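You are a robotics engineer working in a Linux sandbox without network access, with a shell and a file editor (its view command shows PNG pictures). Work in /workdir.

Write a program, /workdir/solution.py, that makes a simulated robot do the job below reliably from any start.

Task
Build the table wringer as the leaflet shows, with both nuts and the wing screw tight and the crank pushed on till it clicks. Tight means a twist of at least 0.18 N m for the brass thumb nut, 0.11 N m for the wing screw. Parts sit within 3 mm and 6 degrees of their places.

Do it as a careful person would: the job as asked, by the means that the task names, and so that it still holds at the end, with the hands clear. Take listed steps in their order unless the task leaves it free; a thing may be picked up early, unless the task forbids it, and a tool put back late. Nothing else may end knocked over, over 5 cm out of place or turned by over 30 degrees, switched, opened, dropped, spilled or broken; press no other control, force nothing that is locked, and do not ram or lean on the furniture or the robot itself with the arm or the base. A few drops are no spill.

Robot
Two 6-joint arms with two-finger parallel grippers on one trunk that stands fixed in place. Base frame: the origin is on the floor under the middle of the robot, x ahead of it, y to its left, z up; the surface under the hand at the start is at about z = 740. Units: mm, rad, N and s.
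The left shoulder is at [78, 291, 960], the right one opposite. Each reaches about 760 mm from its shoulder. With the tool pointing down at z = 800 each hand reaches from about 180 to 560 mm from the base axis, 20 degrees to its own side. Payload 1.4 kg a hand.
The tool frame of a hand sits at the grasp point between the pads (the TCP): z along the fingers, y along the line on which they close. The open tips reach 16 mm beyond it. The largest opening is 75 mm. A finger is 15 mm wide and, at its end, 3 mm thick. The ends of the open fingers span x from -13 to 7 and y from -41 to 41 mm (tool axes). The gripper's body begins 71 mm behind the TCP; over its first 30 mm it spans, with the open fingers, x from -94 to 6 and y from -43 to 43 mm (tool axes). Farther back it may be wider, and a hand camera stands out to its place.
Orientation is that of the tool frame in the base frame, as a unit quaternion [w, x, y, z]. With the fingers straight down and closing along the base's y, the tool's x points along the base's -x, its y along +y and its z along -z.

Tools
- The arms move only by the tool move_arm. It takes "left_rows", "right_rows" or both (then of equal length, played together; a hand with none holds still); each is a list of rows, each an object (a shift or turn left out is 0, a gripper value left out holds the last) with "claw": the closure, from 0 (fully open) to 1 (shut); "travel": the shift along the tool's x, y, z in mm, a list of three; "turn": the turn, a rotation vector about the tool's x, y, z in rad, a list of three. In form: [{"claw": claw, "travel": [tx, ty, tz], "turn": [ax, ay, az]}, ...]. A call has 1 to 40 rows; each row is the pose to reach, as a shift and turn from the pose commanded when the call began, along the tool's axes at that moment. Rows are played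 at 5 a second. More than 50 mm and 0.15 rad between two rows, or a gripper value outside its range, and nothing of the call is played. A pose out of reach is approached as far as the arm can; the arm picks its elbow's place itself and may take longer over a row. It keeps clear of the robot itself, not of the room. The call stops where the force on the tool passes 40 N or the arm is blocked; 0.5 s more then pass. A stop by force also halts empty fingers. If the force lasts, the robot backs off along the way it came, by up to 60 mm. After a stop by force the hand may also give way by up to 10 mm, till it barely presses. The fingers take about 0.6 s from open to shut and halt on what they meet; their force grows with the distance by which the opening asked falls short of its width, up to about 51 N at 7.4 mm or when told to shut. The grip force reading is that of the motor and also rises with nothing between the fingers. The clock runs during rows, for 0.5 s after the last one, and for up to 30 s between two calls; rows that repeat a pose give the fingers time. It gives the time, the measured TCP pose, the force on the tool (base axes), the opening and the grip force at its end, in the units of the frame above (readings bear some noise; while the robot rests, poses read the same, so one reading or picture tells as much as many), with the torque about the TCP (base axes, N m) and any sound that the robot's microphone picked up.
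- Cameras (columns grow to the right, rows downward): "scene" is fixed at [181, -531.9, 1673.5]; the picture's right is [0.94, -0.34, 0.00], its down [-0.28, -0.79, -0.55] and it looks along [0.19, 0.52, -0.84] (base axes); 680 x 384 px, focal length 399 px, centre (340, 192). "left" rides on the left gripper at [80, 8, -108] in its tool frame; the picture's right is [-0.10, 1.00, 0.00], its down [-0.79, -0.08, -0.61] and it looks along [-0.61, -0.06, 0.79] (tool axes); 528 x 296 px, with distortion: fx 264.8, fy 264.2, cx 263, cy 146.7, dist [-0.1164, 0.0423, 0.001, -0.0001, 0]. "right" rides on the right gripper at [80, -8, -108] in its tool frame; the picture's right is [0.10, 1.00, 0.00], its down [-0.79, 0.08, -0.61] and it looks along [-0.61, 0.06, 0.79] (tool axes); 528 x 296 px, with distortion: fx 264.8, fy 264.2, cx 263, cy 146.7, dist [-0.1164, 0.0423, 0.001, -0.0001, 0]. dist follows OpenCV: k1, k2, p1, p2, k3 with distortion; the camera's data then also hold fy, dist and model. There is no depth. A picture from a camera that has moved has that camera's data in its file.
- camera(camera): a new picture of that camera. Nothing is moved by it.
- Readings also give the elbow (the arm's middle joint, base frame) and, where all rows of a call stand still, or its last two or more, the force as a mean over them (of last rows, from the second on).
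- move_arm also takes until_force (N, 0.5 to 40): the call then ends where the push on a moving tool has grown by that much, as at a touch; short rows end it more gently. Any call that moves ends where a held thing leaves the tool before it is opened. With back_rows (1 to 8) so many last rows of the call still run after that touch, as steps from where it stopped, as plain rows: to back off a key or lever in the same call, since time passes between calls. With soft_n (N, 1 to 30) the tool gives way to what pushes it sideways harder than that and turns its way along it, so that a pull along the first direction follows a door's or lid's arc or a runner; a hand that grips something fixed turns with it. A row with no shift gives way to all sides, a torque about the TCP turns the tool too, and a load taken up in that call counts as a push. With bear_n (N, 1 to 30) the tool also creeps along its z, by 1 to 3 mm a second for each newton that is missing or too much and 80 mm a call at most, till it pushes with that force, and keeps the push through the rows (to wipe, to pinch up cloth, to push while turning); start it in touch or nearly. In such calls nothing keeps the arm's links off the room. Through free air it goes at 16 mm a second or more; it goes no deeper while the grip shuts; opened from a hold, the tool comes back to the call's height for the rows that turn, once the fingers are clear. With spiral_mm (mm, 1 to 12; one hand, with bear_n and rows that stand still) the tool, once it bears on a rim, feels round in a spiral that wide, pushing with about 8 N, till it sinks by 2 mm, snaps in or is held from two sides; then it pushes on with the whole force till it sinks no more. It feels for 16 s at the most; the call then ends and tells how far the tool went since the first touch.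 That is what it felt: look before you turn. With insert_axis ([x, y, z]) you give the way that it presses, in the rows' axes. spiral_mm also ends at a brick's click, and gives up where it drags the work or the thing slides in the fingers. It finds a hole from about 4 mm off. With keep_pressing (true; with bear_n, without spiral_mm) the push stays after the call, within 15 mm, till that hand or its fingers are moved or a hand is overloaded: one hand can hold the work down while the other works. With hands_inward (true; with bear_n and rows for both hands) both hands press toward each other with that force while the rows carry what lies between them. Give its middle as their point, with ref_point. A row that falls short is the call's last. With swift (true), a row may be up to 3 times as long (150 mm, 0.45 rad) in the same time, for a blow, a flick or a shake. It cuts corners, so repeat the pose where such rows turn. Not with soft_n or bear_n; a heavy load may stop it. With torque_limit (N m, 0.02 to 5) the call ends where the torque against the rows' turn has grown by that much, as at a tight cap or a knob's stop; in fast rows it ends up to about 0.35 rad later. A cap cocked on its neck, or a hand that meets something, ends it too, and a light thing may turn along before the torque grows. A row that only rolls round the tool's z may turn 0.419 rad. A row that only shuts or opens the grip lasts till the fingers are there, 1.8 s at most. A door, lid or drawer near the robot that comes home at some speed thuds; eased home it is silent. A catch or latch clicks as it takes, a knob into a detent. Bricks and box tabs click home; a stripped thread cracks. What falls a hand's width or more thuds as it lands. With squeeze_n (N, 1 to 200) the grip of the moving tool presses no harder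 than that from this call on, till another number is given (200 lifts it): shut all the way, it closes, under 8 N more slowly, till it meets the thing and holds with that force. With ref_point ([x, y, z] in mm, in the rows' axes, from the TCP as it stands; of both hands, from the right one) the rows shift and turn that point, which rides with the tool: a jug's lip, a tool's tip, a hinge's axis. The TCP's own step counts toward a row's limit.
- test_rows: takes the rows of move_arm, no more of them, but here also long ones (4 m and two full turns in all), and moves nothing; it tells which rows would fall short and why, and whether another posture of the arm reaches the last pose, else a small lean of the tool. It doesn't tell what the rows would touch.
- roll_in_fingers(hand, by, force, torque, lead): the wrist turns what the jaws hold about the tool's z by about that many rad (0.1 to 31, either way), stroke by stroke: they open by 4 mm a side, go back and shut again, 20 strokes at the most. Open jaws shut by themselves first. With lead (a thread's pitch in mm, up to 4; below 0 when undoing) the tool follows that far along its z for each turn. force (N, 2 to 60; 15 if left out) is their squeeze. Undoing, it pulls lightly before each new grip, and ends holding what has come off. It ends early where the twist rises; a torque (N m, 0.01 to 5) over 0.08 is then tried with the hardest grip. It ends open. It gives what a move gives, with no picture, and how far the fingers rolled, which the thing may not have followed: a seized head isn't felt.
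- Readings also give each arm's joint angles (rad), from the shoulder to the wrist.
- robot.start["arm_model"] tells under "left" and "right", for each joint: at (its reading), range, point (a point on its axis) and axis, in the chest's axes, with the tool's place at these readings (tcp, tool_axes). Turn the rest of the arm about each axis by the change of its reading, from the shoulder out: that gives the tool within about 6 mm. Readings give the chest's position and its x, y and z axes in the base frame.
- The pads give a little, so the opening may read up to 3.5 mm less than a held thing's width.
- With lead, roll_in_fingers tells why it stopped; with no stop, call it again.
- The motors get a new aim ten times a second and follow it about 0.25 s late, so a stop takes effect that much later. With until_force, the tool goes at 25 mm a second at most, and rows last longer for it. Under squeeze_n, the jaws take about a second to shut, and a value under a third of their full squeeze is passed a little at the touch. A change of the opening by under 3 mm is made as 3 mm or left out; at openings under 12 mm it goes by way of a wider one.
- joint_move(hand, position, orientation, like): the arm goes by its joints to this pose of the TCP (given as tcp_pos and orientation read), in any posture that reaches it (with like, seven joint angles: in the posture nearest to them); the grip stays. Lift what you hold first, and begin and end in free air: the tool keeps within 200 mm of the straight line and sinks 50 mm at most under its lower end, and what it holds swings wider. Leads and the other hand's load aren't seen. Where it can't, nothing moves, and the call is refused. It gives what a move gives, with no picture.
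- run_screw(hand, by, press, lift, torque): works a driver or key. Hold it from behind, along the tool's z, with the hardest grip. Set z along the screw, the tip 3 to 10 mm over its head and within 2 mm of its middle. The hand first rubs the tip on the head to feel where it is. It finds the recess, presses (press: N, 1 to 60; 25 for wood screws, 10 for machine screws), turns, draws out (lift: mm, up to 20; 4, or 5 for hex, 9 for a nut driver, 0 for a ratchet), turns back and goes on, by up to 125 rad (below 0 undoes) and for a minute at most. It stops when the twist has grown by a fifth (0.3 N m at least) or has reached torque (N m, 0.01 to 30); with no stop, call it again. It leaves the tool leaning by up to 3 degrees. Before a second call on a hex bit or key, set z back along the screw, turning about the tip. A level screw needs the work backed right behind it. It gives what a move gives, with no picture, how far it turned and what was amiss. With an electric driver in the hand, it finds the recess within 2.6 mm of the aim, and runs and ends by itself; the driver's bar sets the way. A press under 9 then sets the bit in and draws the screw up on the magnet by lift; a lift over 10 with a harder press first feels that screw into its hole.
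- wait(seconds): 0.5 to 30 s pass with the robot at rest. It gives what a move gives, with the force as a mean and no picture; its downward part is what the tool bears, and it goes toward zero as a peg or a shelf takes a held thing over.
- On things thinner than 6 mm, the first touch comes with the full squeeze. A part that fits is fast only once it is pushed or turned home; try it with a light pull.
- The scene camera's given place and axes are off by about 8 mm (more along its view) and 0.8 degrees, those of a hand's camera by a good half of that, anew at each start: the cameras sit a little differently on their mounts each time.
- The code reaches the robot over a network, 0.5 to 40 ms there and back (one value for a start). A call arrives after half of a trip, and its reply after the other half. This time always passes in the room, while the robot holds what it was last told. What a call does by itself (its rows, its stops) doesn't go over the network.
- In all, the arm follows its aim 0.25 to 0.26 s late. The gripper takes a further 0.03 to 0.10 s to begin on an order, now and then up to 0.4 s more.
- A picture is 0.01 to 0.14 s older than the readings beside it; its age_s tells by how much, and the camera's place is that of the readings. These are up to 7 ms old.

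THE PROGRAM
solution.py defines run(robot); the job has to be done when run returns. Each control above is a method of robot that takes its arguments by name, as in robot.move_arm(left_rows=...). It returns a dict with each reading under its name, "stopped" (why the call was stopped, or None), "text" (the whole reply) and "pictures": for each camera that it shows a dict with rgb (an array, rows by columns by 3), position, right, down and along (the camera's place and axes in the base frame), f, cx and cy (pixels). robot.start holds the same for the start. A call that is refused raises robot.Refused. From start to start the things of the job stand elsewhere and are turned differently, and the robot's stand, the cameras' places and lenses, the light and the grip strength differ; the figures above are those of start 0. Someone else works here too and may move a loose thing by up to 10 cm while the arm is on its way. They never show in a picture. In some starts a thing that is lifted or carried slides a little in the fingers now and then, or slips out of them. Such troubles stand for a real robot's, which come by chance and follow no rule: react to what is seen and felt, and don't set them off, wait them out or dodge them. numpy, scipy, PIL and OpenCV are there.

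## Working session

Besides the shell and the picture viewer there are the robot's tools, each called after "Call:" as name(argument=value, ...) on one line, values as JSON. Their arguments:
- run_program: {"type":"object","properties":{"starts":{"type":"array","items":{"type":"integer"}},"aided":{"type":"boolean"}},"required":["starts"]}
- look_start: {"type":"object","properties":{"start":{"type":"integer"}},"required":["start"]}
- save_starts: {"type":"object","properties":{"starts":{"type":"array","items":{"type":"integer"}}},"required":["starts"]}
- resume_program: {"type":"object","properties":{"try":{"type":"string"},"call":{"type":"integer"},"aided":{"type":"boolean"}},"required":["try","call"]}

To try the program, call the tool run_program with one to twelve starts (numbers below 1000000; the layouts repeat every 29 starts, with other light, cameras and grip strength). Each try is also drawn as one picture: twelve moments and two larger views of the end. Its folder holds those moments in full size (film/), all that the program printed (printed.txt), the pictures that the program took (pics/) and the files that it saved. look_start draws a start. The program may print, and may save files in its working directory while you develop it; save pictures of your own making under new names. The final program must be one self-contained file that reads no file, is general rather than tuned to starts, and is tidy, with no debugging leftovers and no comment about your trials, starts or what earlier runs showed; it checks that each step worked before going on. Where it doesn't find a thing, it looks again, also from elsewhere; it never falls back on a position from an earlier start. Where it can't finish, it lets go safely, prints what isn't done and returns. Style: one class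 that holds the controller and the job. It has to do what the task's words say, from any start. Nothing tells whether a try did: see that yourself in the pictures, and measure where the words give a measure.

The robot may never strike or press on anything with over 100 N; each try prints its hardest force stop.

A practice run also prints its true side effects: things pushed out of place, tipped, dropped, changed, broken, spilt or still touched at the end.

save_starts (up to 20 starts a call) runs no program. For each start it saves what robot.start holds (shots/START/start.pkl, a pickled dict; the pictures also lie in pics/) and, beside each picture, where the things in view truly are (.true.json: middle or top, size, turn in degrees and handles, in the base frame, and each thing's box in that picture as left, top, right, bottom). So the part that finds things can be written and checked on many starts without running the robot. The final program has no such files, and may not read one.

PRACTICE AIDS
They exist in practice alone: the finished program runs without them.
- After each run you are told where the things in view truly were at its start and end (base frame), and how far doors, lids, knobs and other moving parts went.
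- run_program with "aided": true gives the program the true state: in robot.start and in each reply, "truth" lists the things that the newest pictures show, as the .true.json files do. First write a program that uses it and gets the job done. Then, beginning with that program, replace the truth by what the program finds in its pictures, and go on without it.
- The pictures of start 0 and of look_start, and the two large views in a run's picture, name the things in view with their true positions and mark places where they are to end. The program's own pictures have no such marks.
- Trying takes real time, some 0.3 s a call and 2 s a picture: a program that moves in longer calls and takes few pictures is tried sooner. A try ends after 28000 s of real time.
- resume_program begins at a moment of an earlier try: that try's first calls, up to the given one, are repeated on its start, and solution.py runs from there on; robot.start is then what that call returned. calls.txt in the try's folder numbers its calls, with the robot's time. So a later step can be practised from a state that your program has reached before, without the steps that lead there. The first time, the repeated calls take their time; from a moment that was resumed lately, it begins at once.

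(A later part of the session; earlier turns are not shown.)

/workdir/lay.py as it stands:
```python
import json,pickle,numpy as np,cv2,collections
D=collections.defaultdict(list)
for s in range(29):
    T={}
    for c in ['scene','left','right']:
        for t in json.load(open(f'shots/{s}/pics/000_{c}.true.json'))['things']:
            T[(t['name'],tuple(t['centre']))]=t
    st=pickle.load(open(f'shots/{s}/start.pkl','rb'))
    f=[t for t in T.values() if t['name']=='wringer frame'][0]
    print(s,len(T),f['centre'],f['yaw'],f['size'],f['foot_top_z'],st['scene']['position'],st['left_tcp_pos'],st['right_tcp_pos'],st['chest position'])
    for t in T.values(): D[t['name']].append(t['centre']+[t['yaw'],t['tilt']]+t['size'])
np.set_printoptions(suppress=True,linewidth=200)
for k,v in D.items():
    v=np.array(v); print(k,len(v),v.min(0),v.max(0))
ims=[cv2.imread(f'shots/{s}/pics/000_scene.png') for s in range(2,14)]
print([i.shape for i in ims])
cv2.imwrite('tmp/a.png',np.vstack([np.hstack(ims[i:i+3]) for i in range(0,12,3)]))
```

View /workdir/tmp/a.png

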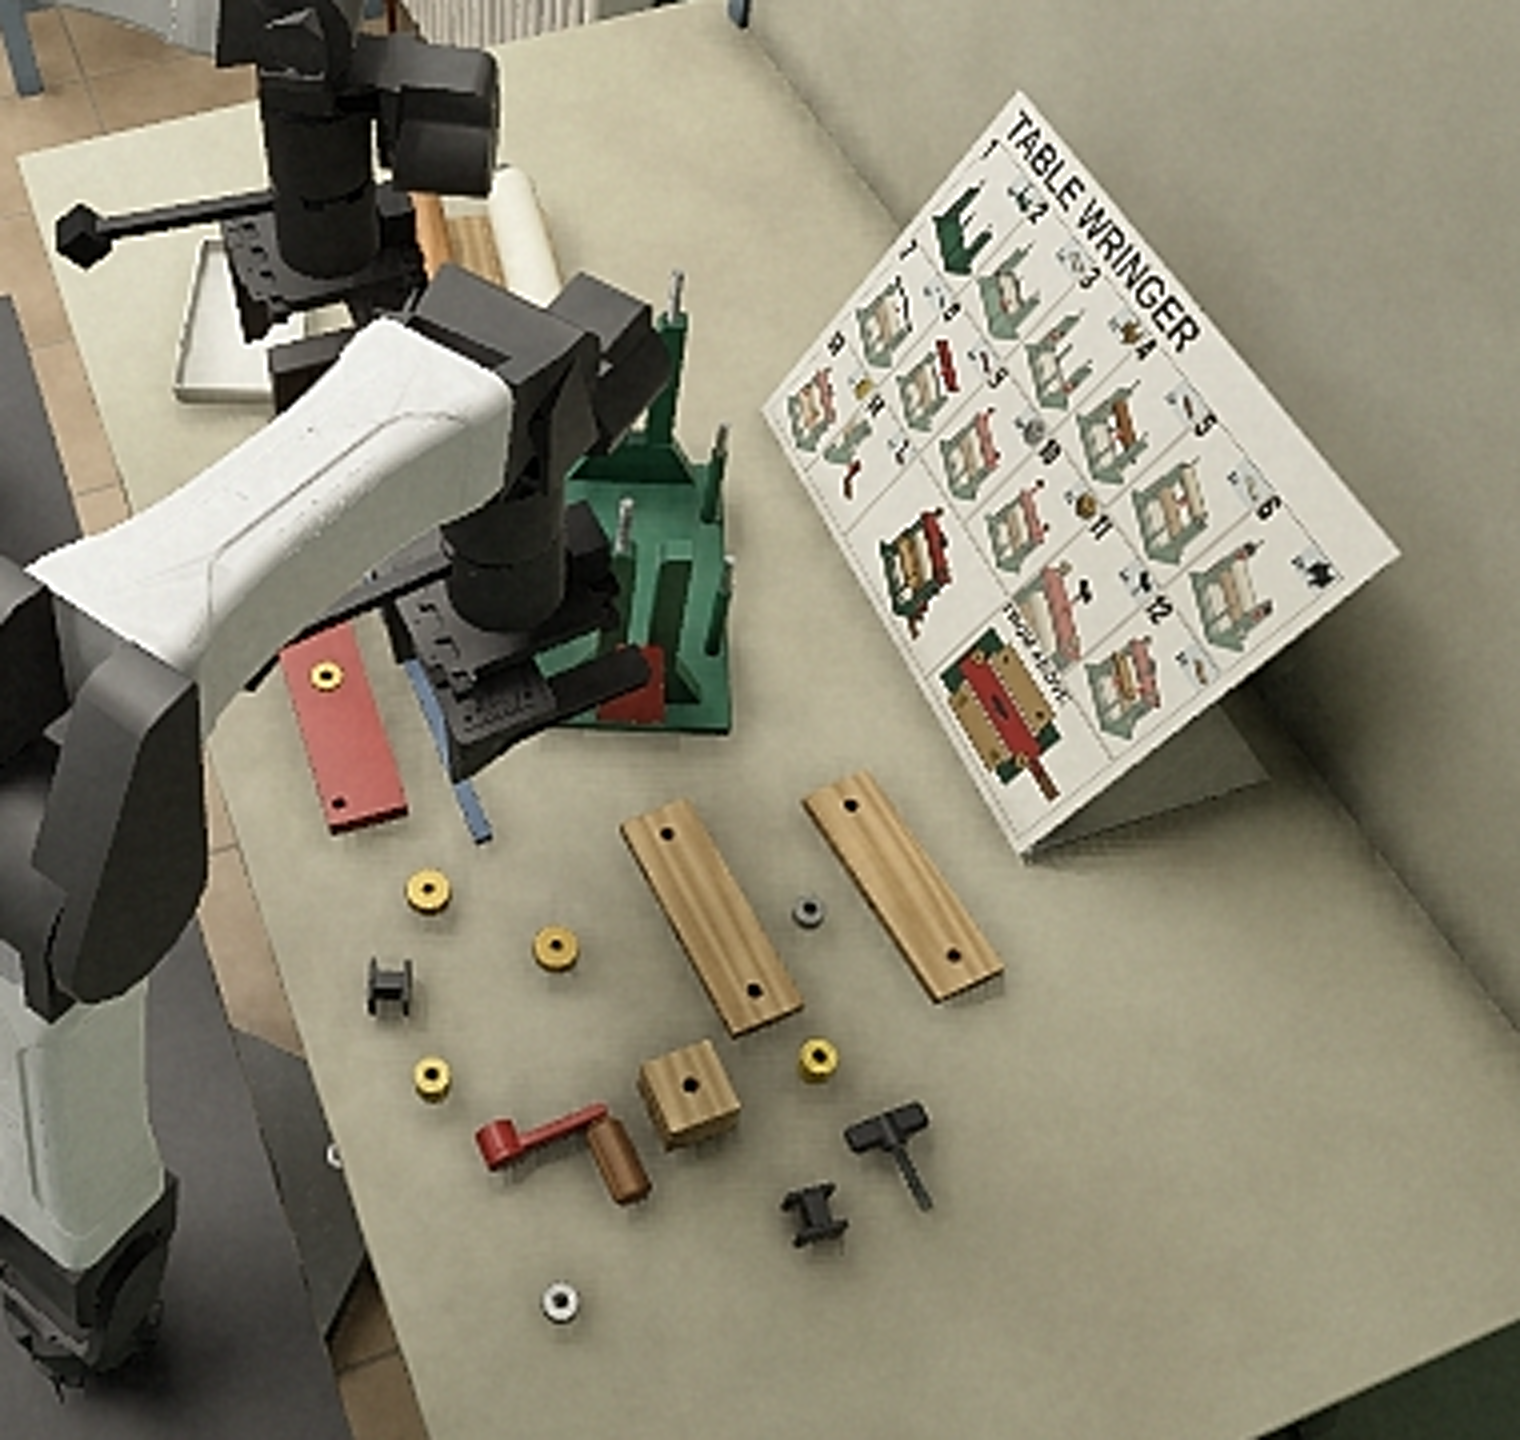

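```bash
cd /workdir; sed -i "s/st\['scene'\]/st['pictures']['scene']/" lay.py; python3 lay.py
```

```text
0 16 [526.0, 91.0, 849.0] 67.0 [242.0, 140.0, 218.0] [740.0, 958.0] [ 181.  -531.9 1673.5] [297.7, 154.6, 991.8] [315.5, -114.4, 991.9] [-0.1, -0.2, 960.0]
1 16 [414.0, -19.0, 849.0] -81.0 [242.0, 140.0, 218.0] [740.0, 958.0] [-197.4  968.6 1695. ] [272.6, 16.5, 991.5] [306.1, -323.7, 1031.7] [0.2, 0.0, 960.1]
2 16 [517.0, 167.0, 849.0] 163.0 [242.0, 140.0, 218.0] [740.0, 958.0] [-288.6 -597.3 1853.1] [285.5, 175.9, 992.0] [261.4, -83.1, 991.9] [0.1, -0.0, 960.0]
3 16 [526.0, 74.0, 849.0] 171.0 [242.0, 140.0, 218.0] [740.0, 958.0] [ 153.9  864.3 1450.4] [316.5, 106.6, 992.0] [334.8, -210.2, 992.1] [-0.0, 0.1, 959.9]
4 16 [571.0, 16.0, 849.0] -105.0 [242.0, 140.0, 218.0] [740.0, 958.0] [-154.1  600.2 2051.5] [316.3, 112.6, 991.9] [244.4, -477.5, 991.3] [0.1, -0.0, 960.2]
5 16 [497.0, 169.0, 849.0] 92.0 [242.0, 140.0, 218.0] [740.0, 958.0] [ -52.8  992.7 1099.9] [307.3, 134.1, 991.6] [260.8, -87.5, 991.8] [0.2, 0.2, 960.1]
6 16 [402.0, 94.0, 849.0] 91.0 [242.0, 140.0, 218.0] [740.0, 958.0] [ 142.3  844.8 1466.2] [315.7, 109.8, 992.3] [300.1, -146.9, 992.0] [0.2, -0.0, 960.2]
7 16 [465.0, 65.0, 849.0] -68.0 [242.0, 140.0, 218.0] [740.0, 958.0] [  82.2 -160.4 1890.1] [267.0, 57.1, 991.3] [294.4, -158.1, 990.9] [0.0, 0.2, 960.1]
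8 16 [570.0, 263.0, 849.0] 98.0 [242.0, 140.0, 218.0] [740.0, 958.0] [ -20.1  902.6 1607.7] [320.5, 233.1, 1016.3] [271.8, -24.0, 992.5] [0.1, 0.1, 960.1]
9 16 [516.0, 275.0, 849.0] 175.0 [242.0, 140.0, 218.0] [740.0, 958.0] [-200.8  831.6 1440.7] [311.6, 242.4, 991.8] [267.1, -56.3, 992.4] [0.2, -0.0, 960.1]
10 16 [435.0, 138.0, 849.0] -89.0 [242.0, 140.0, 218.0] [740.0, 958.0] [  11.2 1007.7 1108.8] [289.1, 170.7, 990.7] [271.4, -39.5, 990.8] [-0.0, -0.0, 960.0]
11 16 [574.0, 25.0, 849.0] 84.0 [242.0, 140.0, 218.0] [740.0, 958.0] [-144.7 -611.3 2082.2] [260.5, 79.0, 991.9] [259.8, -464.6, 990.4] [-0.3, 0.0, 959.9]
12 16 [573.0, -86.0, 849.0] -97.0 [242.0, 140.0, 218.0] [740.0, 958.0] [ 113.3  775.3 1482.8] [273.3, 35.4, 990.8] [316.0, -237.5, 1027.9] [0.0, 0.0, 960.0]
13 16 [617.0, 158.0, 849.0] 76.0 [242.0, 140.0, 218.0] [740.0, 958.0] [   2.7  861.5 1398. ] [314.8, 240.1, 991.7] [295.9, -399.6, 990.8] [0.0, 0.0, 960.0]
14 16 [464.0, 67.0, 849.0] -90.0 [242.0, 140.0, 218.0] [740.0, 958.0] [ 125.7 -634.5 1566.7] [304.9, 139.9, 990.6] [311.9, -119.6, 991.1] [0.1, 0.1, 959.9]
15 16 [516.0, 183.0, 849.0] -22.0 [242.0, 140.0, 218.0] [740.0, 958.0] [ 207.2  947.5 1526.5] [311.7, 242.8, 1017.9] [265.7, -72.2, 991.6] [-0.0, -0.0, 960.0]
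16 16 [538.0, 175.0, 849.0] 103.0 [242.0, 140.0, 218.0] [740.0, 958.0] [ -74.8 1208.6 1591.7] [299.1, 151.9, 1012.4] [280.7, -425.9, 990.4] [-0.0, 0.0, 960.2]
17 16 [568.0, 230.0, 849.0] 156.0 [242.0, 140.0, 218.0] [740.0, 958.0] [  61.7 -333.9 1752.8] [343.5, 300.5, 991.9] [298.6, -392.2, 989.3] [-0.0, -0.3, 960.0]
18 16 [473.0, 93.0, 849.0] 146.0 [242.0, 140.0, 218.0] [740.0, 958.0] [ 182.4  -76.4 1908.3] [272.9, 30.7, 992.0] [290.8, -164.1, 991.9] [0.0, -0.1, 960.0]
19 16 [506.0, 104.0, 849.0] 111.0 [242.0, 140.0, 218.0] [740.0, 958.0] [ 105.9 -479.1 1790.2] [323.2, 227.5, 991.7] [265.9, -71.5, 991.7] [-0.0, -0.1, 959.9]
20 16 [542.0, -82.0, 849.0] 85.0 [242.0, 140.0, 218.0] [740.0, 958.0] [ 118.5  738.6 1487.3] [268.4, 59.6, 991.6] [335.5, -208.9, 991.8] [-0.1, 0.0, 960.1]
21 16 [419.0, 57.0, 849.0] -91.0 [242.0, 140.0, 218.0] [740.0, 958.0] [-267.1 -498.7 2095.5] [297.6, 151.7, 1017.5] [249.4, -109.3, 1021.2] [-0.0, 0.1, 959.9]
22 16 [520.0, 52.0, 849.0] -91.0 [242.0, 140.0, 218.0] [740.0, 958.0] [ 234.7 -591.2 1770.4] [307.9, 127.9, 991.3] [273.5, -441.4, 989.5] [-0.1, -0.0, 960.2]
23 16 [489.0, 284.0, 849.0] -77.0 [242.0, 140.0, 218.0] [740.0, 958.0] [ -36.  -358.9 1757.4] [303.9, 252.4, 991.2] [289.9, -410.6, 988.6] [-0.1, -0.1, 959.9]
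24 16 [564.0, 81.0, 849.0] 84.0 [242.0, 140.0, 218.0] [740.0, 958.0] [-329.8 -593.1 1922.5] [295.0, 156.9, 992.1] [305.7, -140.1, 992.4] [0.1, 0.0, 959.9]
25 16 [465.0, 2.0, 849.0] 87.0 [242.0, 140.0, 218.0] [740.0, 958.0] [ 180.3 -581.1 1675.7] [293.7, 159.1, 992.1] [263.1, -81.5, 991.7] [-0.0, -0.1, 960.0]
26 16 [475.0, 155.0, 849.0] -90.0 [242.0, 140.0, 218.0] [740.0, 958.0] [-119.2 1170.5 1680.1] [285.7, 173.2, 990.8] [274.4, -435.0, 989.5] [-0.1, 0.1, 959.9]
27 16 [475.0, 11.0, 849.0] -94.0 [242.0, 140.0, 218.0] [740.0, 958.0] [-221.7 -590.1 2035.7] [272.7, 34.8, 992.1] [258.4, -298.3, 991.5] [-0.0, -0.1, 959.9]
28 16 [532.0, 84.0, 849.0] -95.0 [242.0, 140.0, 218.0] [740.0, 958.0] [ 250.6 -531.3 1777.7] [283.9, 421.2, 987.7] [324.5, -225.8, 990.7] [-0.1, 0.0, 959.9]
wringer frame 29 [ 402.  -86.  849. -105.    0.  242.  140.  218.] [617. 284. 849. 175.   0. 242. 140. 218.]
drip pan 29 [ 243.  336.  750. -179.    0.  178.  100.   20.] [438. 632. 750. 136.   0. 178. 100.  20.]
bronze bearing 57 [ 229.  -84.  751. -179.    0.   25.   28.   22.] [736. 513. 751. 164.   0.  25.  28.  22.]
pressure block 58 [ 192. -503.  753. -172.    0.   25.   28.   26.] [793. 288. 753. 172.   0.  25.  28.  26.]
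wooden roller 29 [411. 220. 770. -19.  90.  44.  44. 253.] [574. 607. 770.  27.  90.  44.  44. 253.]
top roller 29 [ 494.  204.  770. -180.   90.   44.   44.  232.] [656. 617. 770. 179.  90.  44.  44. 232.]
leaf spring 29 [276. -76. 750. -96.   0. 236.  12.  21.] [464. 314. 750.  95.   0. 236.  12.  21.]
top beam 29 [ 196.  -62.  750. -102.    0.  228.   54.   20.] [391. 312. 750. 106.   0. 228.  54.  20.]
steel collar 57 [ 188. -556.  746. -180.    0.   20.   19.   12.] [715. 155. 746. 168.   0.  20.  19.  12.]
feed board 58 [ 277. -497.  746. -178.    0.  160.   50.   12.] [718. 121. 746. 177.   0. 160.  50.  12.]
cloth guide 58 [ 247. -585.  751. -177.    0.   21.   20.   22.] [714. 143. 751. 175.   0.  21.  20.  22.]
brass thumb nut 2 [ 349. -440.  748.  -73.    0.   28.   27.   17.] [465.  43. 748.  91.   0.  28.  27.  17.]
[(384, 680, 3), (384, 680, 3), (384, 680, 3), (384, 680, 3), (384, 680, 3), (384, 680, 3), (384, 680, 3), (384, 680, 3), (384, 680, 3), (384, 680, 3), (384, 680, 3), (384, 680, 3)]
```

View /workdir/tmp/a.png

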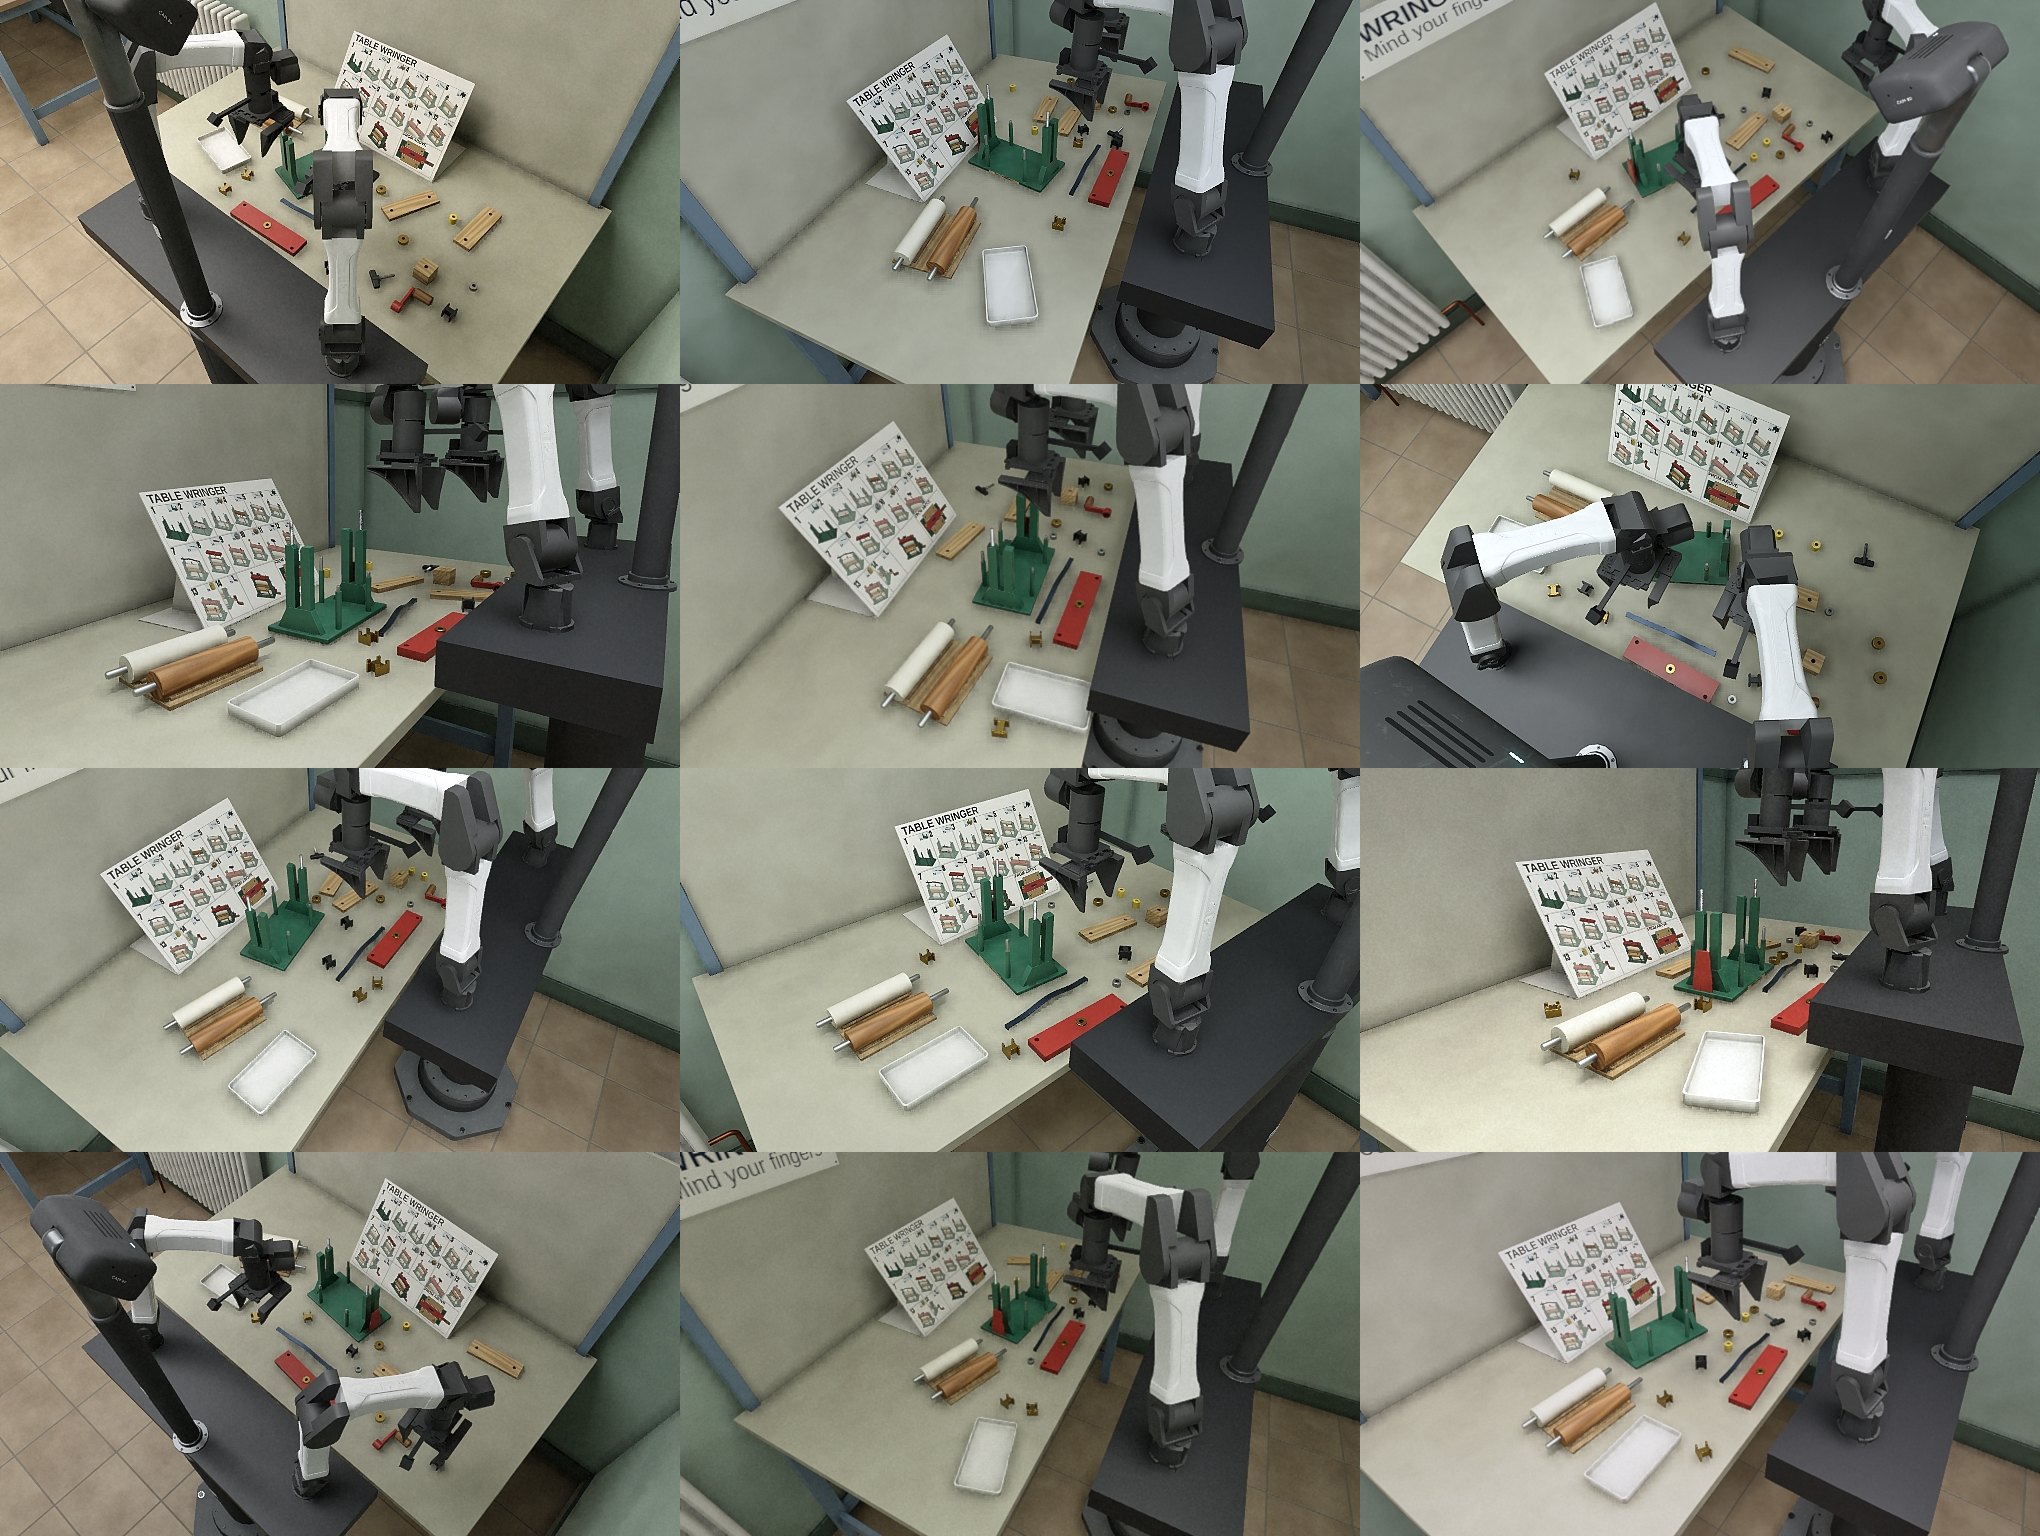

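```bash
cd /workdir; cat > solution.py <<'E'
import numpy as np, os, time, pickle, sys
from scipy.spatial.transform import Rotation as Rot
np.set_printoptions(suppress=True,precision=2,linewidth=200)
def quat2R(q): return Rot.from_quat([q[1],q[2],q[3],q[0]]).as_matrix()
class C:
    def __init__(s,robot):
        s.r=robot; s.last=robot.start
        s.cmd={h:(np.array(s.last[h+'_tcp_pos'],float),quat2R(s.last[h+'_orientation'])) for h in('left','right')}
    def go(s,h,p,R,**k):
        p0,R0=s.cmd[h]; d=R0.T@(np.array(p)-p0); w=Rot.from_matrix(R0.T@R).as_rotvec()
        n=int(max(1,np.ceil(np.linalg.norm(d)/40),np.ceil(np.linalg.norm(w)/.12)))
        rows=[{'travel':list(d*i/n),'turn':list(w*i/n)} for i in list(range(1,n+1))+[n]]
        t=time.time()
        s.last=s.r.move_arm(**{h+'_rows':rows},**k); s.cmd[h]=(np.array(p,float),R)
        print('go',h,p,np.array(s.last[h+'_tcp_pos'])-p,s.last['stopped'],time.time()-t,list(s.last.get('pictures',{})))
def run(robot):
    print(os.getcwd(),os.listdir('.'),os.path.exists('/workdir/lay.py'),[a for a in dir(robot) if a[0]!='_'])
    c=C(robot)
    sc=robot.start['pictures']['scene']
    def ray(u,v): return sc['along']+sc['right']*(u-sc['cx'])/sc['f']+sc['down']*(v-sc['cy'])/sc['f']
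    def hit(u,v,z=740):
        d=ray(u,v); return sc['position']+d*(z-sc['position'][2])/d[2]
    A,B=hit(410,123),hit(476,235)
    e=(B-A)/np.linalg.norm(B-A)
    d=ray(475,43); t=(A-sc['position'])@e/(d@e); T=sc['position']+d*t
    print(A,B,T)
    D=np.diag([-1.,1,-1])
    c.go('left',[300,350,1050],D)
    print(c.last['text'])
    c.go('right',[350,-150,1080],D)
    up=(T-A); H=np.linalg.norm(up); up/=H; W=np.linalg.norm(B-A)
    n=np.cross(e,up)
    print(n,W,H)
    for fy in (.82,.52,.25):
      for fx in ((.88,.63,.38,.13) if fy!=.52 else (.13,.38,.63,.88)):
        P=A+e*W*fx+up*H*fy
        z=-n*np.cos(.3)-up*np.sin(.3) ; y=-e; x=np.cross(y,z); R=np.c_[x,y,z]
        look=np.array([-np.sin(.38),0,np.cos(.38)])
        p=P-R@(look*185)-R@np.array([80,-8,-108])
        if fy<.3 and fx<.8: p=P-R@(look*200)-R@np.array([80,-8,-108])
        if fy<.3 and fx<.5: continue
        c.go('right',p,R)
        t=time.time();r=robot.camera(camera='right');print(time.time()-t)
    print(r['text'])
E
```

```text
(no output)
```

Call:
run_program(starts=[0], aided=true)

```text
start 0: the program ran to its end; ended at 15 s after 22 calls; force stops 0; side effects: none; picture: runs/004_start0/film.png
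truly, at the start (base frame, mm): wringer frame middle [526.0, 91.0, 849.0], turned 67.0 degrees; drip pan middle [339.0, 459.0, 750.0], turned -113.0 degrees; bronze bearing middle [317.0, 242.0, 751.0], turned -118.0 degrees; pressure block middle [446.0, -363.0, 753.0], turned 83.0 degrees; bronze bearing middle [497.0, 273.0, 751.0], turned -80.0 degrees; pressure block middle [262.0, -145.0, 753.0], turned -23.0 degrees; wooden roller middle [493.0, 433.0, 770.0], turned -11.0 degrees; top roller middle [575.0, 427.0, 770.0], turned 169.0 degrees; leaf spring middle [354.0, 53.0, 750.0], turned -90.0 degrees; top beam middle [294.0, 88.0, 750.0], turned -93.0 degrees; steel collar middle [292.0, -355.0, 746.0], turned 101.0 degrees; feed board middle [471.0, -166.0, 746.0], turned -87.0 degrees; cloth guide middle [267.0, -210.0, 751.0], turned 142.0 degrees; steel collar middle [532.0, -188.0, 746.0], turned -20.0 degrees; feed board middle [597.0, -189.0, 746.0], turned -85.0 degrees; cloth guide middle [489.0, -281.0, 751.0], turned 111.0 degrees
truly, at the end (base frame, mm): wringer frame middle [526.0, 91.0, 849.0], turned 67.0 degrees; drip pan middle [339.0, 459.0, 750.0], turned -113.0 degrees; bronze bearing middle [317.0, 242.0, 751.0], turned -118.0 degrees; pressure block middle [446.0, -363.0, 753.0], turned 83.0 degrees; bronze bearing middle [497.0, 273.0, 751.0], turned -80.0 degrees; pressure block middle [262.0, -145.0, 753.0], turned -23.0 degrees; wooden roller middle [493.0, 433.0, 770.0], turned -11.0 degrees; top roller middle [575.0, 427.0, 770.0], turned 169.0 degrees; leaf spring middle [354.0, 53.0, 750.0], turned -90.0 degrees; top beam middle [294.0, 88.0, 750.0], turned -93.0 degrees; steel collar middle [292.0, -355.0, 746.0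], turned 101.0 degrees; feed board middle [471.0, -166.0, 746.0], turned -87.0 degrees; cloth guide middle [267.0, -210.0, 751.0], turned 142.0 degrees; steel collar middle [532.0, -188.0, 746.0], turned -20.0 degrees; feed board middle [597.0, -189.0, 746.0], turned -85.0 degrees; cloth guide middle [489.0, -281.0, 751.0], turned 111.0 degrees
/workdir/runs/004_start0 ['.link', 'solution.py', 'printed.txt', 'pics'] True ['Refused', 'start']
[685.4  214.36 740.  ] [ 677.76 -202.71  740.  ] [834.4  211.63 998.07]
go left [300, 350, 1050] [  1.5 -42.6 -15.8] None 0.6751198768615723 []
time: 1.5
left_tcp_pos: [301.5, 307.4, 1034.2]
left_orientation: [0.007, -0.007, 1.0, 0.004]
left_force: [-4.0, -1.0, -2.9]
left_torque: [0.04, -0.05, 0.09]
left_width: 75.0
left_grasp_force: 0.0
left_joint angles: [-0.023, 0.059, 0.0, 1.546, 1.524, 1.578, -0.009]
left_elbow: [95.0, 301.0, 1224.1]
left hand out of reach, approached as far as the arm can: row 5 (row 5: joint 4 at its end (1 is at the shoulder); short by 12.0 mm and 0.0 rad)
right_tcp_pos: [315.5, -114.3, 991.9]
right_orientation: [0.004, -0.004, 1.0, 0.0]
right_force: [-1.2, 0.6, -0.1]
right_torque: [0.01, 0.0, 0.03]
right_width: 75.0
right_grasp_force: 0.2
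right_joint angles: [0.557, 0.305, 0.0, 1.422, 1.405, 1.574, 0.548]
right_elbow: [144.1, -246.9, 1211.9]
left joints allow a turn about the tool's z of: [1.745, -1.92]
chest position: [-0.1, -0.2, 960.0]
chest axes: [[1.0, 0.0, 0.0], [0.0, 1.0, 0.0], [0.0, 0.0, 1.0]]
go right [350, -150, 1080] [-21.5  25.3 -59.5] None 0.39224910736083984 []
[-0.87  0.02  0.5 ] 417.13544295404955 298.0062563022254
go right [ 766.   -146.26 1006.16] [-227.5    23.86  -23.26] None 0.8486011028289795 []
0.33383750915527344
go right [ 767.91  -41.99 1006.16] [-223.51  -74.31  -17.86] None 0.3583250045776367 []
0.3321056365966797
go right [ 769.82   62.28 1006.16] [-226.62 -175.78  -18.76] None 0.34401535987854004 []
0.2663135528564453
go right [ 771.73  166.54 1006.16] [-232.13 -277.74  -23.16] None 0.34518885612487793 []
0.2666611671447754
go right [727.03 167.36 928.74] [-258.83 -280.96   -7.04] None 0.6159877777099609 []
0.29804039001464844
go right [725.12  63.09 928.74] [-256.72 -279.69   -6.94] None 0.585803747177124 []
0.2912893295288086
go right [723.21 -41.17 928.74] [-253.81 -279.63   -7.74] None 0.6039562225341797 []
0.37232422828674316
go right [ 721.3  -145.44  928.74] [-248.7  -281.16   -3.34] None 0.5795073509216309 []
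0.3175520896911621
go right [ 681.07 -144.7   859.06] [-274.77 -279.2    11.54] None 0.5738890171051025 []
0.3403661251068115
go right [669.44 -40.19 865.5 ] [-271.34 -278.31   15.9 ] None 0.6192121505737305 []
0.29738688468933105
taken
```

```bash
cd /workdir; cat > k0.py <<'E'
import pickle,numpy as np
from scipy.spatial.transform import Rotation as Rot
np.set_printoptions(suppress=True,precision=3,linewidth=200)
def zero(m,q):
    # axes/points at joint vector q
    P=[np.array(p) for p in m['point']];A=[np.array(a) for a in m['axis']]
    R=np.eye(3);t=np.zeros(3);out=[]
    for i in range(7):
        if i==2: continue
        out.append((R@P[i]+t,R@A[i]))
        r=Rot.from_rotvec(A[i]/np.linalg.norm(A[i])*(q[i]-m['at'][i])).as_matrix()
        t=R@(P[i]-r@P[i])+t;R=R@r
    return out,R@m['tcp']+t,R@np.array(m['tool_axes']).T
for s in (0,1,5):
  st=pickle.load(open(f'shots/{s}/start.pkl','rb'))
  for h in('left','right'):
    o,p,R=zero(st['arm_model'][h],[0,0,0,np.pi/2,np.pi/2,np.pi/2,0])
    print(s,h,[list(np.round(a,1))+list(np.round(b,3)) for a,b in o].__repr__().replace('np.float64','').replace('(','').replace(')',''),p,R.round(3).tolist())
for s in range(0,29,4):
  st=pickle.load(open(f'shots/{s}/start.pkl','rb'))
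  for h in('left','right'):
    q=st[h+'_orientation'];R=Rot.from_quat(q[1:]+q[:1]).as_matrix();c=st['pictures'][h]
    o,p,R2=zero(st['arm_model'][h],st[h+'_joint angles'])
    print(s,h,R.T@(c['position']-st[h+'_tcp_pos']),R.T@c['along'],R.T@c['right'],c['f'],c['fy'],c['cx'],c['cy'],c['dist'],c['rgb'].shape,p+[0,0,960]-st[h+'_tcp_pos'])
  print(st['pictures']['scene']['f'],st['pictures']['scene'].keys())
E
python3 k0.py
```

```text
0 left [[60.0, 300.0, -40.9, 0.0, 0.0, -1.0], [79.9, 300.0, 0.0, 0.0, 1.0, 0.0], [80.0, 299.9, 264.0, 0.0, 1.0, 0.0], [325.0, 300.0, 324.0, 0.0, 1.0, 0.0], [364.5, 300.0, 250.0, 1.0, -0.0, -0.0], [325.0, 300.0, 214.7, 0.0, 0.0, 1.0]] [281.035 299.931  83.67 ] [[-1.0, 0.0, -0.0], [0.0, 1.0, -0.0], [0.0, -0.0, -1.0]]
0 right [[60.0, -300.0, -40.9, 0.0, 0.0, 1.0], [80.0, -300.0, 0.0, 0.0, 1.0, 0.0], [80.0, -300.0, 264.0, 0.0, 1.0, 0.0], [325.1, -300.0, 324.0, 0.0, 1.0, 0.0], [364.5, -300.1, 250.0, -1.0, 0.0, 0.0], [325.0, -300.0, 214.7, 0.0, 0.0, -1.0]] [ 281.013 -299.976   83.723] [[-1.0, 0.0, 0.0], [0.0, 1.0, 0.0], [-0.0, 0.0, -1.0]]
1 left [[60.0, 300.0, -40.9, 0.0, 0.0, -1.0], [80.0, 300.0, -0.0, -0.0, 1.0, 0.0], [79.9, 300.0, 264.0, -0.0, 1.0, -0.0], [324.9, 300.0, 324.1, -0.0, 1.0, 0.0], [364.5, 300.0, 250.1, 1.0, 0.0, 0.0], [325.0, 300.0, 214.7, -0.0, -0.0, 1.0]] [280.991 299.994  83.739] [[-1.0, -0.0, 0.0], [-0.0, 1.0, 0.0], [-0.0, -0.0, -1.0]]
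1 right [[60.0, -300.0, -40.9, 0.0, 0.0, 1.0], [80.0, -300.0, 0.0, 0.0, 1.0, 0.0], [80.0, -300.0, 264.0, 0.0, 1.0, -0.0], [325.0, -300.0, 324.0, 0.0, 1.0, -0.0], [364.5, -300.0, 250.0, -1.0, 0.0, 0.0], [325.0, -300.0, 214.7, 0.0, 0.0, -1.0]] [ 281.043 -299.956   83.732] [[-1.0, 0.0, 0.0], [0.0, 1.0, 0.0], [0.0, 0.0, -1.0]]
5 left [[60.0, 300.0, -40.9, 0.0, 0.0, -1.0], [80.0, 299.9, 0.0, -0.0, 1.0, 0.0], [80.0, 299.9, 264.0, -0.0, 1.0, -0.0], [325.0, 300.0, 324.0, -0.0, 1.0, 0.0], [364.5, 300.1, 250.0, 1.0, -0.0, 0.0], [325.0, 300.0, 214.7, -0.0, -0.0, 1.0]] [281.015 299.996  83.74 ] [[-1.0, -0.0, 0.0], [-0.0, 1.0, 0.0], [-0.0, 0.0, -1.0]]
5 right [[60.0, -300.0, -40.9, 0.0, 0.0, 1.0], [80.0, -300.0, -0.0, -0.0, 1.0, 0.0], [79.9, -300.0, 264.0, -0.0, 1.0, 0.0], [325.0, -300.0, 324.0, -0.0, 1.0, 0.0], [364.6, -300.0, 250.0, -1.0, -0.0, 0.0], [325.0, -300.0, 214.7, -0.0, -0.0, -1.0]] [ 281.021 -299.963   83.737] [[-1.0, 0.0, -0.0], [-0.0, 1.0, -0.0], [0.0, -0.0, -1.0]]
0 left [  79.32     7.903 -108.238] [-0.608 -0.061  0.792] [-0.1    0.995 -0.   ] 264.8 264.2 263.0 146.7 [-0.116  0.042  0.001 -0.     0.   ] (296, 528, 3) [-0.149 -0.09   0.027]
0 right [  79.515   -8.161 -106.939] [-0.608  0.061  0.792] [ 0.098  0.995 -0.001] 264.8 264.2 263.0 146.7 [-0.116  0.042  0.001 -0.     0.   ] (296, 528, 3) [0.401 0.14  0.373]
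399.1 dict_keys(['position', 'right', 'down', 'along', 'f', 'cx', 'cy', 'age_s', 'rgb'])
4 left [  79.803    7.989 -108.009] [-0.61  -0.061  0.79 ] [-0.099  0.995 -0.   ] 264.8 264.2 263.0 146.7 [-0.116  0.042  0.001 -0.     0.   ] (296, 528, 3) [ 0.266  0.336 -0.061]
4 right [  81.677   -7.849 -105.707] [-0.61   0.059  0.79 ] [0.098 0.995 0.001] 264.8 264.2 263.0 146.7 [-0.116  0.042  0.001 -0.     0.   ] (296, 528, 3) [-0.165  0.3   -0.05 ]
527.5 dict_keys(['position', 'right', 'down', 'along', 'f', 'cx', 'cy', 'age_s', 'rgb'])
8 left [  79.516    7.778 -108.263] [-0.61  -0.062  0.79 ] [-0.099  0.995  0.002] 264.8 264.2 263.0 146.7 [-0.116  0.042  0.001 -0.     0.   ] (296, 528, 3) [0.427 0.199 0.036]
8 right [  79.684   -7.894 -106.928] [-0.61   0.057  0.79 ] [0.096 0.995 0.002] 264.8 264.2 263.0 146.7 [-0.116  0.042  0.001 -0.     0.   ] (296, 528, 3) [ 0.242 -0.268 -0.2  ]
424.1 dict_keys(['position', 'right', 'down', 'along', 'f', 'cx', 'cy', 'age_s', 'rgb'])
12 left [  79.772    7.657 -108.165] [-0.609 -0.061  0.791] [-0.099  0.995  0.   ] 264.8 264.2 263.0 146.7 [-0.116  0.042  0.001 -0.     0.   ] (296, 528, 3) [-0.141 -0.15  -0.261]
12 right [  79.43    -8.321 -107.132] [-0.608  0.061  0.792] [ 0.099  0.995 -0.   ] 264.8 264.2 263.0 146.7 [-0.116  0.042  0.001 -0.     0.   ] (296, 528, 3) [ 0.287  0.053 -0.003]
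376.2 dict_keys(['position', 'right', 'down', 'along', 'f', 'cx', 'cy', 'age_s', 'rgb'])
16 left [  80.1     7.54 -108.26] [-0.608 -0.06   0.791] [-0.1    0.995 -0.001] 264.8 264.2 263.0 146.7 [-0.116  0.042  0.001 -0.     0.   ] (296, 528, 3) [-0.292 -0.001 -0.113]
16 right [  79.799   -7.922 -106.778] [-0.608  0.059  0.792] [ 0.096  0.995 -0.001] 264.8 264.2 263.0 146.7 [-0.116  0.042  0.001 -0.     0.   ] (296, 528, 3) [ 0.06   0.042 -0.383]
527.5 dict_keys(['position', 'right', 'down', 'along', 'f', 'cx', 'cy', 'age_s', 'rgb'])
20 left [  79.488    8.06  -108.3  ] [-0.609 -0.059  0.791] [-0.098  0.995 -0.001] 264.8 264.2 263.0 146.7 [-0.116  0.042  0.001 -0.     0.   ] (296, 528, 3) [ 0.296  0.22  -0.038]
20 right [  79.842   -8.004 -107.19 ] [-0.609  0.062  0.791] [ 0.098  0.995 -0.002] 264.8 264.2 263.0 146.7 [-0.116  0.042  0.001 -0.     0.   ] (296, 528, 3) [ 0.151  0.19  -0.175]
365.6 dict_keys(['position', 'right', 'down', 'along', 'f', 'cx', 'cy', 'age_s', 'rgb'])
24 left [  80.172    8.079 -107.989] [-0.609 -0.06   0.791] [-0.099  0.995 -0.   ] 264.8 264.2 263.0 146.7 [-0.116  0.042  0.001 -0.     0.   ] (296, 528, 3) [ 0.065  0.31  -0.378]
24 right [  79.985   -7.942 -107.284] [-0.609  0.06   0.791] [ 0.096  0.995 -0.001] 264.8 264.2 263.0 146.7 [-0.116  0.042  0.001 -0.     0.   ] (296, 528, 3) [-0.35   0.197  0.115]
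527.5 dict_keys(['position', 'right', 'down', 'along', 'f', 'cx', 'cy', 'age_s', 'rgb'])
28 left [  79.527    8.084 -108.265] [-0.607 -0.062  0.792] [-0.098  0.995  0.003] 264.8 264.2 263.0 146.7 [-0.116  0.042  0.001 -0.     0.   ] (296, 528, 3) [-0.411  0.113 -0.046]
28 right [  79.509   -7.979 -107.33 ] [-0.608  0.06   0.792] [ 0.097  0.995 -0.   ] 264.8 264.2 263.0 146.7 [-0.116  0.042  0.001 -0.     0.   ] (296, 528, 3) [ 0.35  -0.089  0.327]
361.7 dict_keys(['position', 'right', 'down', 'along', 'f', 'cx', 'cy', 'age_s', 'rgb'])
```

```bash
cd /workdir; mkdir -p dev; cat > dev/kin.py <<'E'
import numpy as np, time, pickle
from scipy.spatial.transform import Rotation as Rot
np.set_printoptions(suppress=True,precision=2,linewidth=200)
def quat2R(q): return Rot.from_quat([q[1],q[2],q[3],q[0]]).as_matrix()
def R2quat(R):
    q=Rot.from_matrix(R).as_quat(); return [float(q[3]),float(q[0]),float(q[1]),float(q[2])]
def Rx(a): c,s=np.cos(a),np.sin(a); return np.array([[1,0,0],[0,c,-s],[0,s,c]])
def Ry(a): c,s=np.cos(a),np.sin(a); return np.array([[c,0,s],[0,1,0],[-s,0,c]])
def Rz(a): c,s=np.cos(a),np.sin(a); return np.array([[c,-s,0],[s,c,0],[0,0,1]])
def rv(R): return Rot.from_matrix(R).as_rotvec()
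def ex(w): return Rot.from_rotvec(w).as_matrix()
def unit(v): return np.asarray(v,float)/np.linalg.norm(v)
DOWN=np.diag([-1.,1,-1]); SIDE={'left':1,'right':-1}; TOOL=np.array([-44,0,-166.3])
def base(h): return np.array([60,300.*SIDE[h],960])
def th_of(h,q):
    s=SIDE[h]; return np.array([-s*q[0],q[1],q[3],q[4],s*(q[5]-np.pi/2),s*q[6]])
def q_of(h,t):
    s=SIDE[h]; return [float(x) for x in (-s*t[0],t[1],0,t[2],t[3],s*t[4]+np.pi/2,s*t[5])]
def fk(h,t):
    A=Rz(t[0]); S=Ry(t[1]+t[2]+t[3]-np.pi); W=Rx(t[4])@Rz(t[5])
    p=base(h)+A@(np.array([20,0,0])+Ry(t[1])@[0,0,264]+Ry(t[1]+t[2]-np.pi/2)@[245,0,60]+S@(np.array([0,0,-74])+W@TOOL))
    return p,A@S@W@DOWN
L1,L2,OFF=264.,np.hypot(245,60),np.arctan2(60,245)
def ik(h,p,R):
    """joint vector and margin (rad, <0: out of reach)"""
    M=R@DOWN; W=np.asarray(p)-M@TOOL-base(h); psi=np.arctan2(W[1],W[0]); N=Rz(-psi)@M
    f6=-np.arcsin(np.clip(N[1,2],-1,1)); sg=np.arctan2(N[0,2],N[2,2]); f7=np.arctan2(N[1,0],N[1,1])
    x=np.hypot(W[0],W[1])-20+74*np.sin(sg); z=W[2]+74*np.cos(sg); d=np.hypot(x,z)
    c=(d*d-L1*L1-L2*L2)/(2*L1*L2); e=np.arccos(np.clip(c,-1,1))
    q2=np.arctan2(x,z)-np.arctan2(L2*np.sin(e),L1+L2*np.cos(e)); q4=e+OFF; q5=sg+np.pi-q2-q4
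    t=np.array([psi,q2,q4,q5,f6,f7])
    m=min(1.536-abs(q5),1.536-abs(f6),2.059-abs(f7),q2+1.536,2.059-q2,3.054-q4,(L1+L2-d)/100,2.5-abs(psi))
    return t,m
CAMP={'left':np.array([80,8,-108.]),'right':np.array([80,-8,-107.2])}
class C:
    def __init__(s,robot):
        s.r=robot; s.last=robot.start; s.log=[]
        s.cmd={h:s.pose(h) for h in('left','right')}
    def pose(s,h): return np.array(s.last[h+'_tcp_pos'],float),quat2R(s.last[h+'_orientation'])
    def jm(s,h,p,R,v=True):
        t,m=ik(h,p,R)
        try: s.last=s.r.joint_move(hand=h,position=[float(x) for x in p],orientation=R2quat(R),like=q_of(h,t))
        except s.r.Refused as e:
            print('refused',h,p,m,e); return False
        s.cmd[h]=(np.array(p,float),R)
        if v: print('jm',h,np.array(p),round(m,2),s.pose(h)[0]-p,np.degrees(rv(s.pose(h)[1]@R.T)),s.last['stopped'],s.last['time'])
        return True
    def go(s,h,p,R=None,claw=None,step=40,hold=1,v=True,**k):
        p0,R0=s.cmd[h]; R=R0 if R is None else R; d=R0.T@(np.array(p)-p0); w=rv(R0.T@R)
        n=int(max(1,np.ceil(np.linalg.norm(d)/step),np.ceil(np.linalg.norm(w)/.12)))
        rows=[{'travel':list(map(float,d*i/n)),'turn':list(map(float,w*i/n))} for i in list(range(1,n+1))+[n]*hold]
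        if claw is not None:
            for r in rows: r['claw']=claw
        s.last=s.r.move_arm(**{h+'_rows':rows},**k); s.cmd[h]=(np.array(p,float),R)
        if v: print('go',h,np.array(p),round(ik(h,p,R)[1],2),s.pose(h)[0]-p,np.degrees(rv(s.pose(h)[1]@R.T)),s.last[h+'_force'],s.last[h+'_width'],s.last['stopped'],s.last['time'])
    def pic(s,cam,tag=''):
        r=s.r.camera(camera=cam); p=dict(r['pictures'][cam]); p['cam']=cam; p['tag']=tag; p['truth']=r.get('truth')
        p['read']={k:v for k,v in s.last.items() if k not in('pictures','text','truth','arm_model')}
        s.log.append(p); return p
    def save(s): pickle.dump(s.log,open('log.pkl','wb'))
E
cat > dev/lf.py <<'E'
import cv2,pickle
ims=[cv2.imread(f'shots/{s}/pics/000_scene.png') for s in (21,14)]
cv2.imwrite('tmp/a.png',cv2.resize(cv2.hconcat(ims),None,fx=1.5,fy=1.5))
E
python3 dev/lf.py; cat runs/004_start0/calls.txt | head -5; ls runs/004_start0 runs/004_start0/pics
```

```text
1 1.5 s move_arm
2 2.5 s move_arm
3 4.5 s move_arm
4 4.5 s camera
5 5.3 s move_arm
runs/004_start0:
calls.txt
film
film.png
pics
printed.txt
solution.py

runs/004_start0/pics:
000_left.json
000_left.png
000_right.json
000_right.png
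000_scene.json
000_scene.png
004_right.json
004_right.png
007_right.json
007_right.png
009_right.json
009_right.png
011_right.json
011_right.png
013_right.json
013_right.png
015_right.json
015_right.png
018_right.json
018_right.png
020_right.json
020_right.png
022_right.json
022_right.png
024_right.json
024_right.png
```

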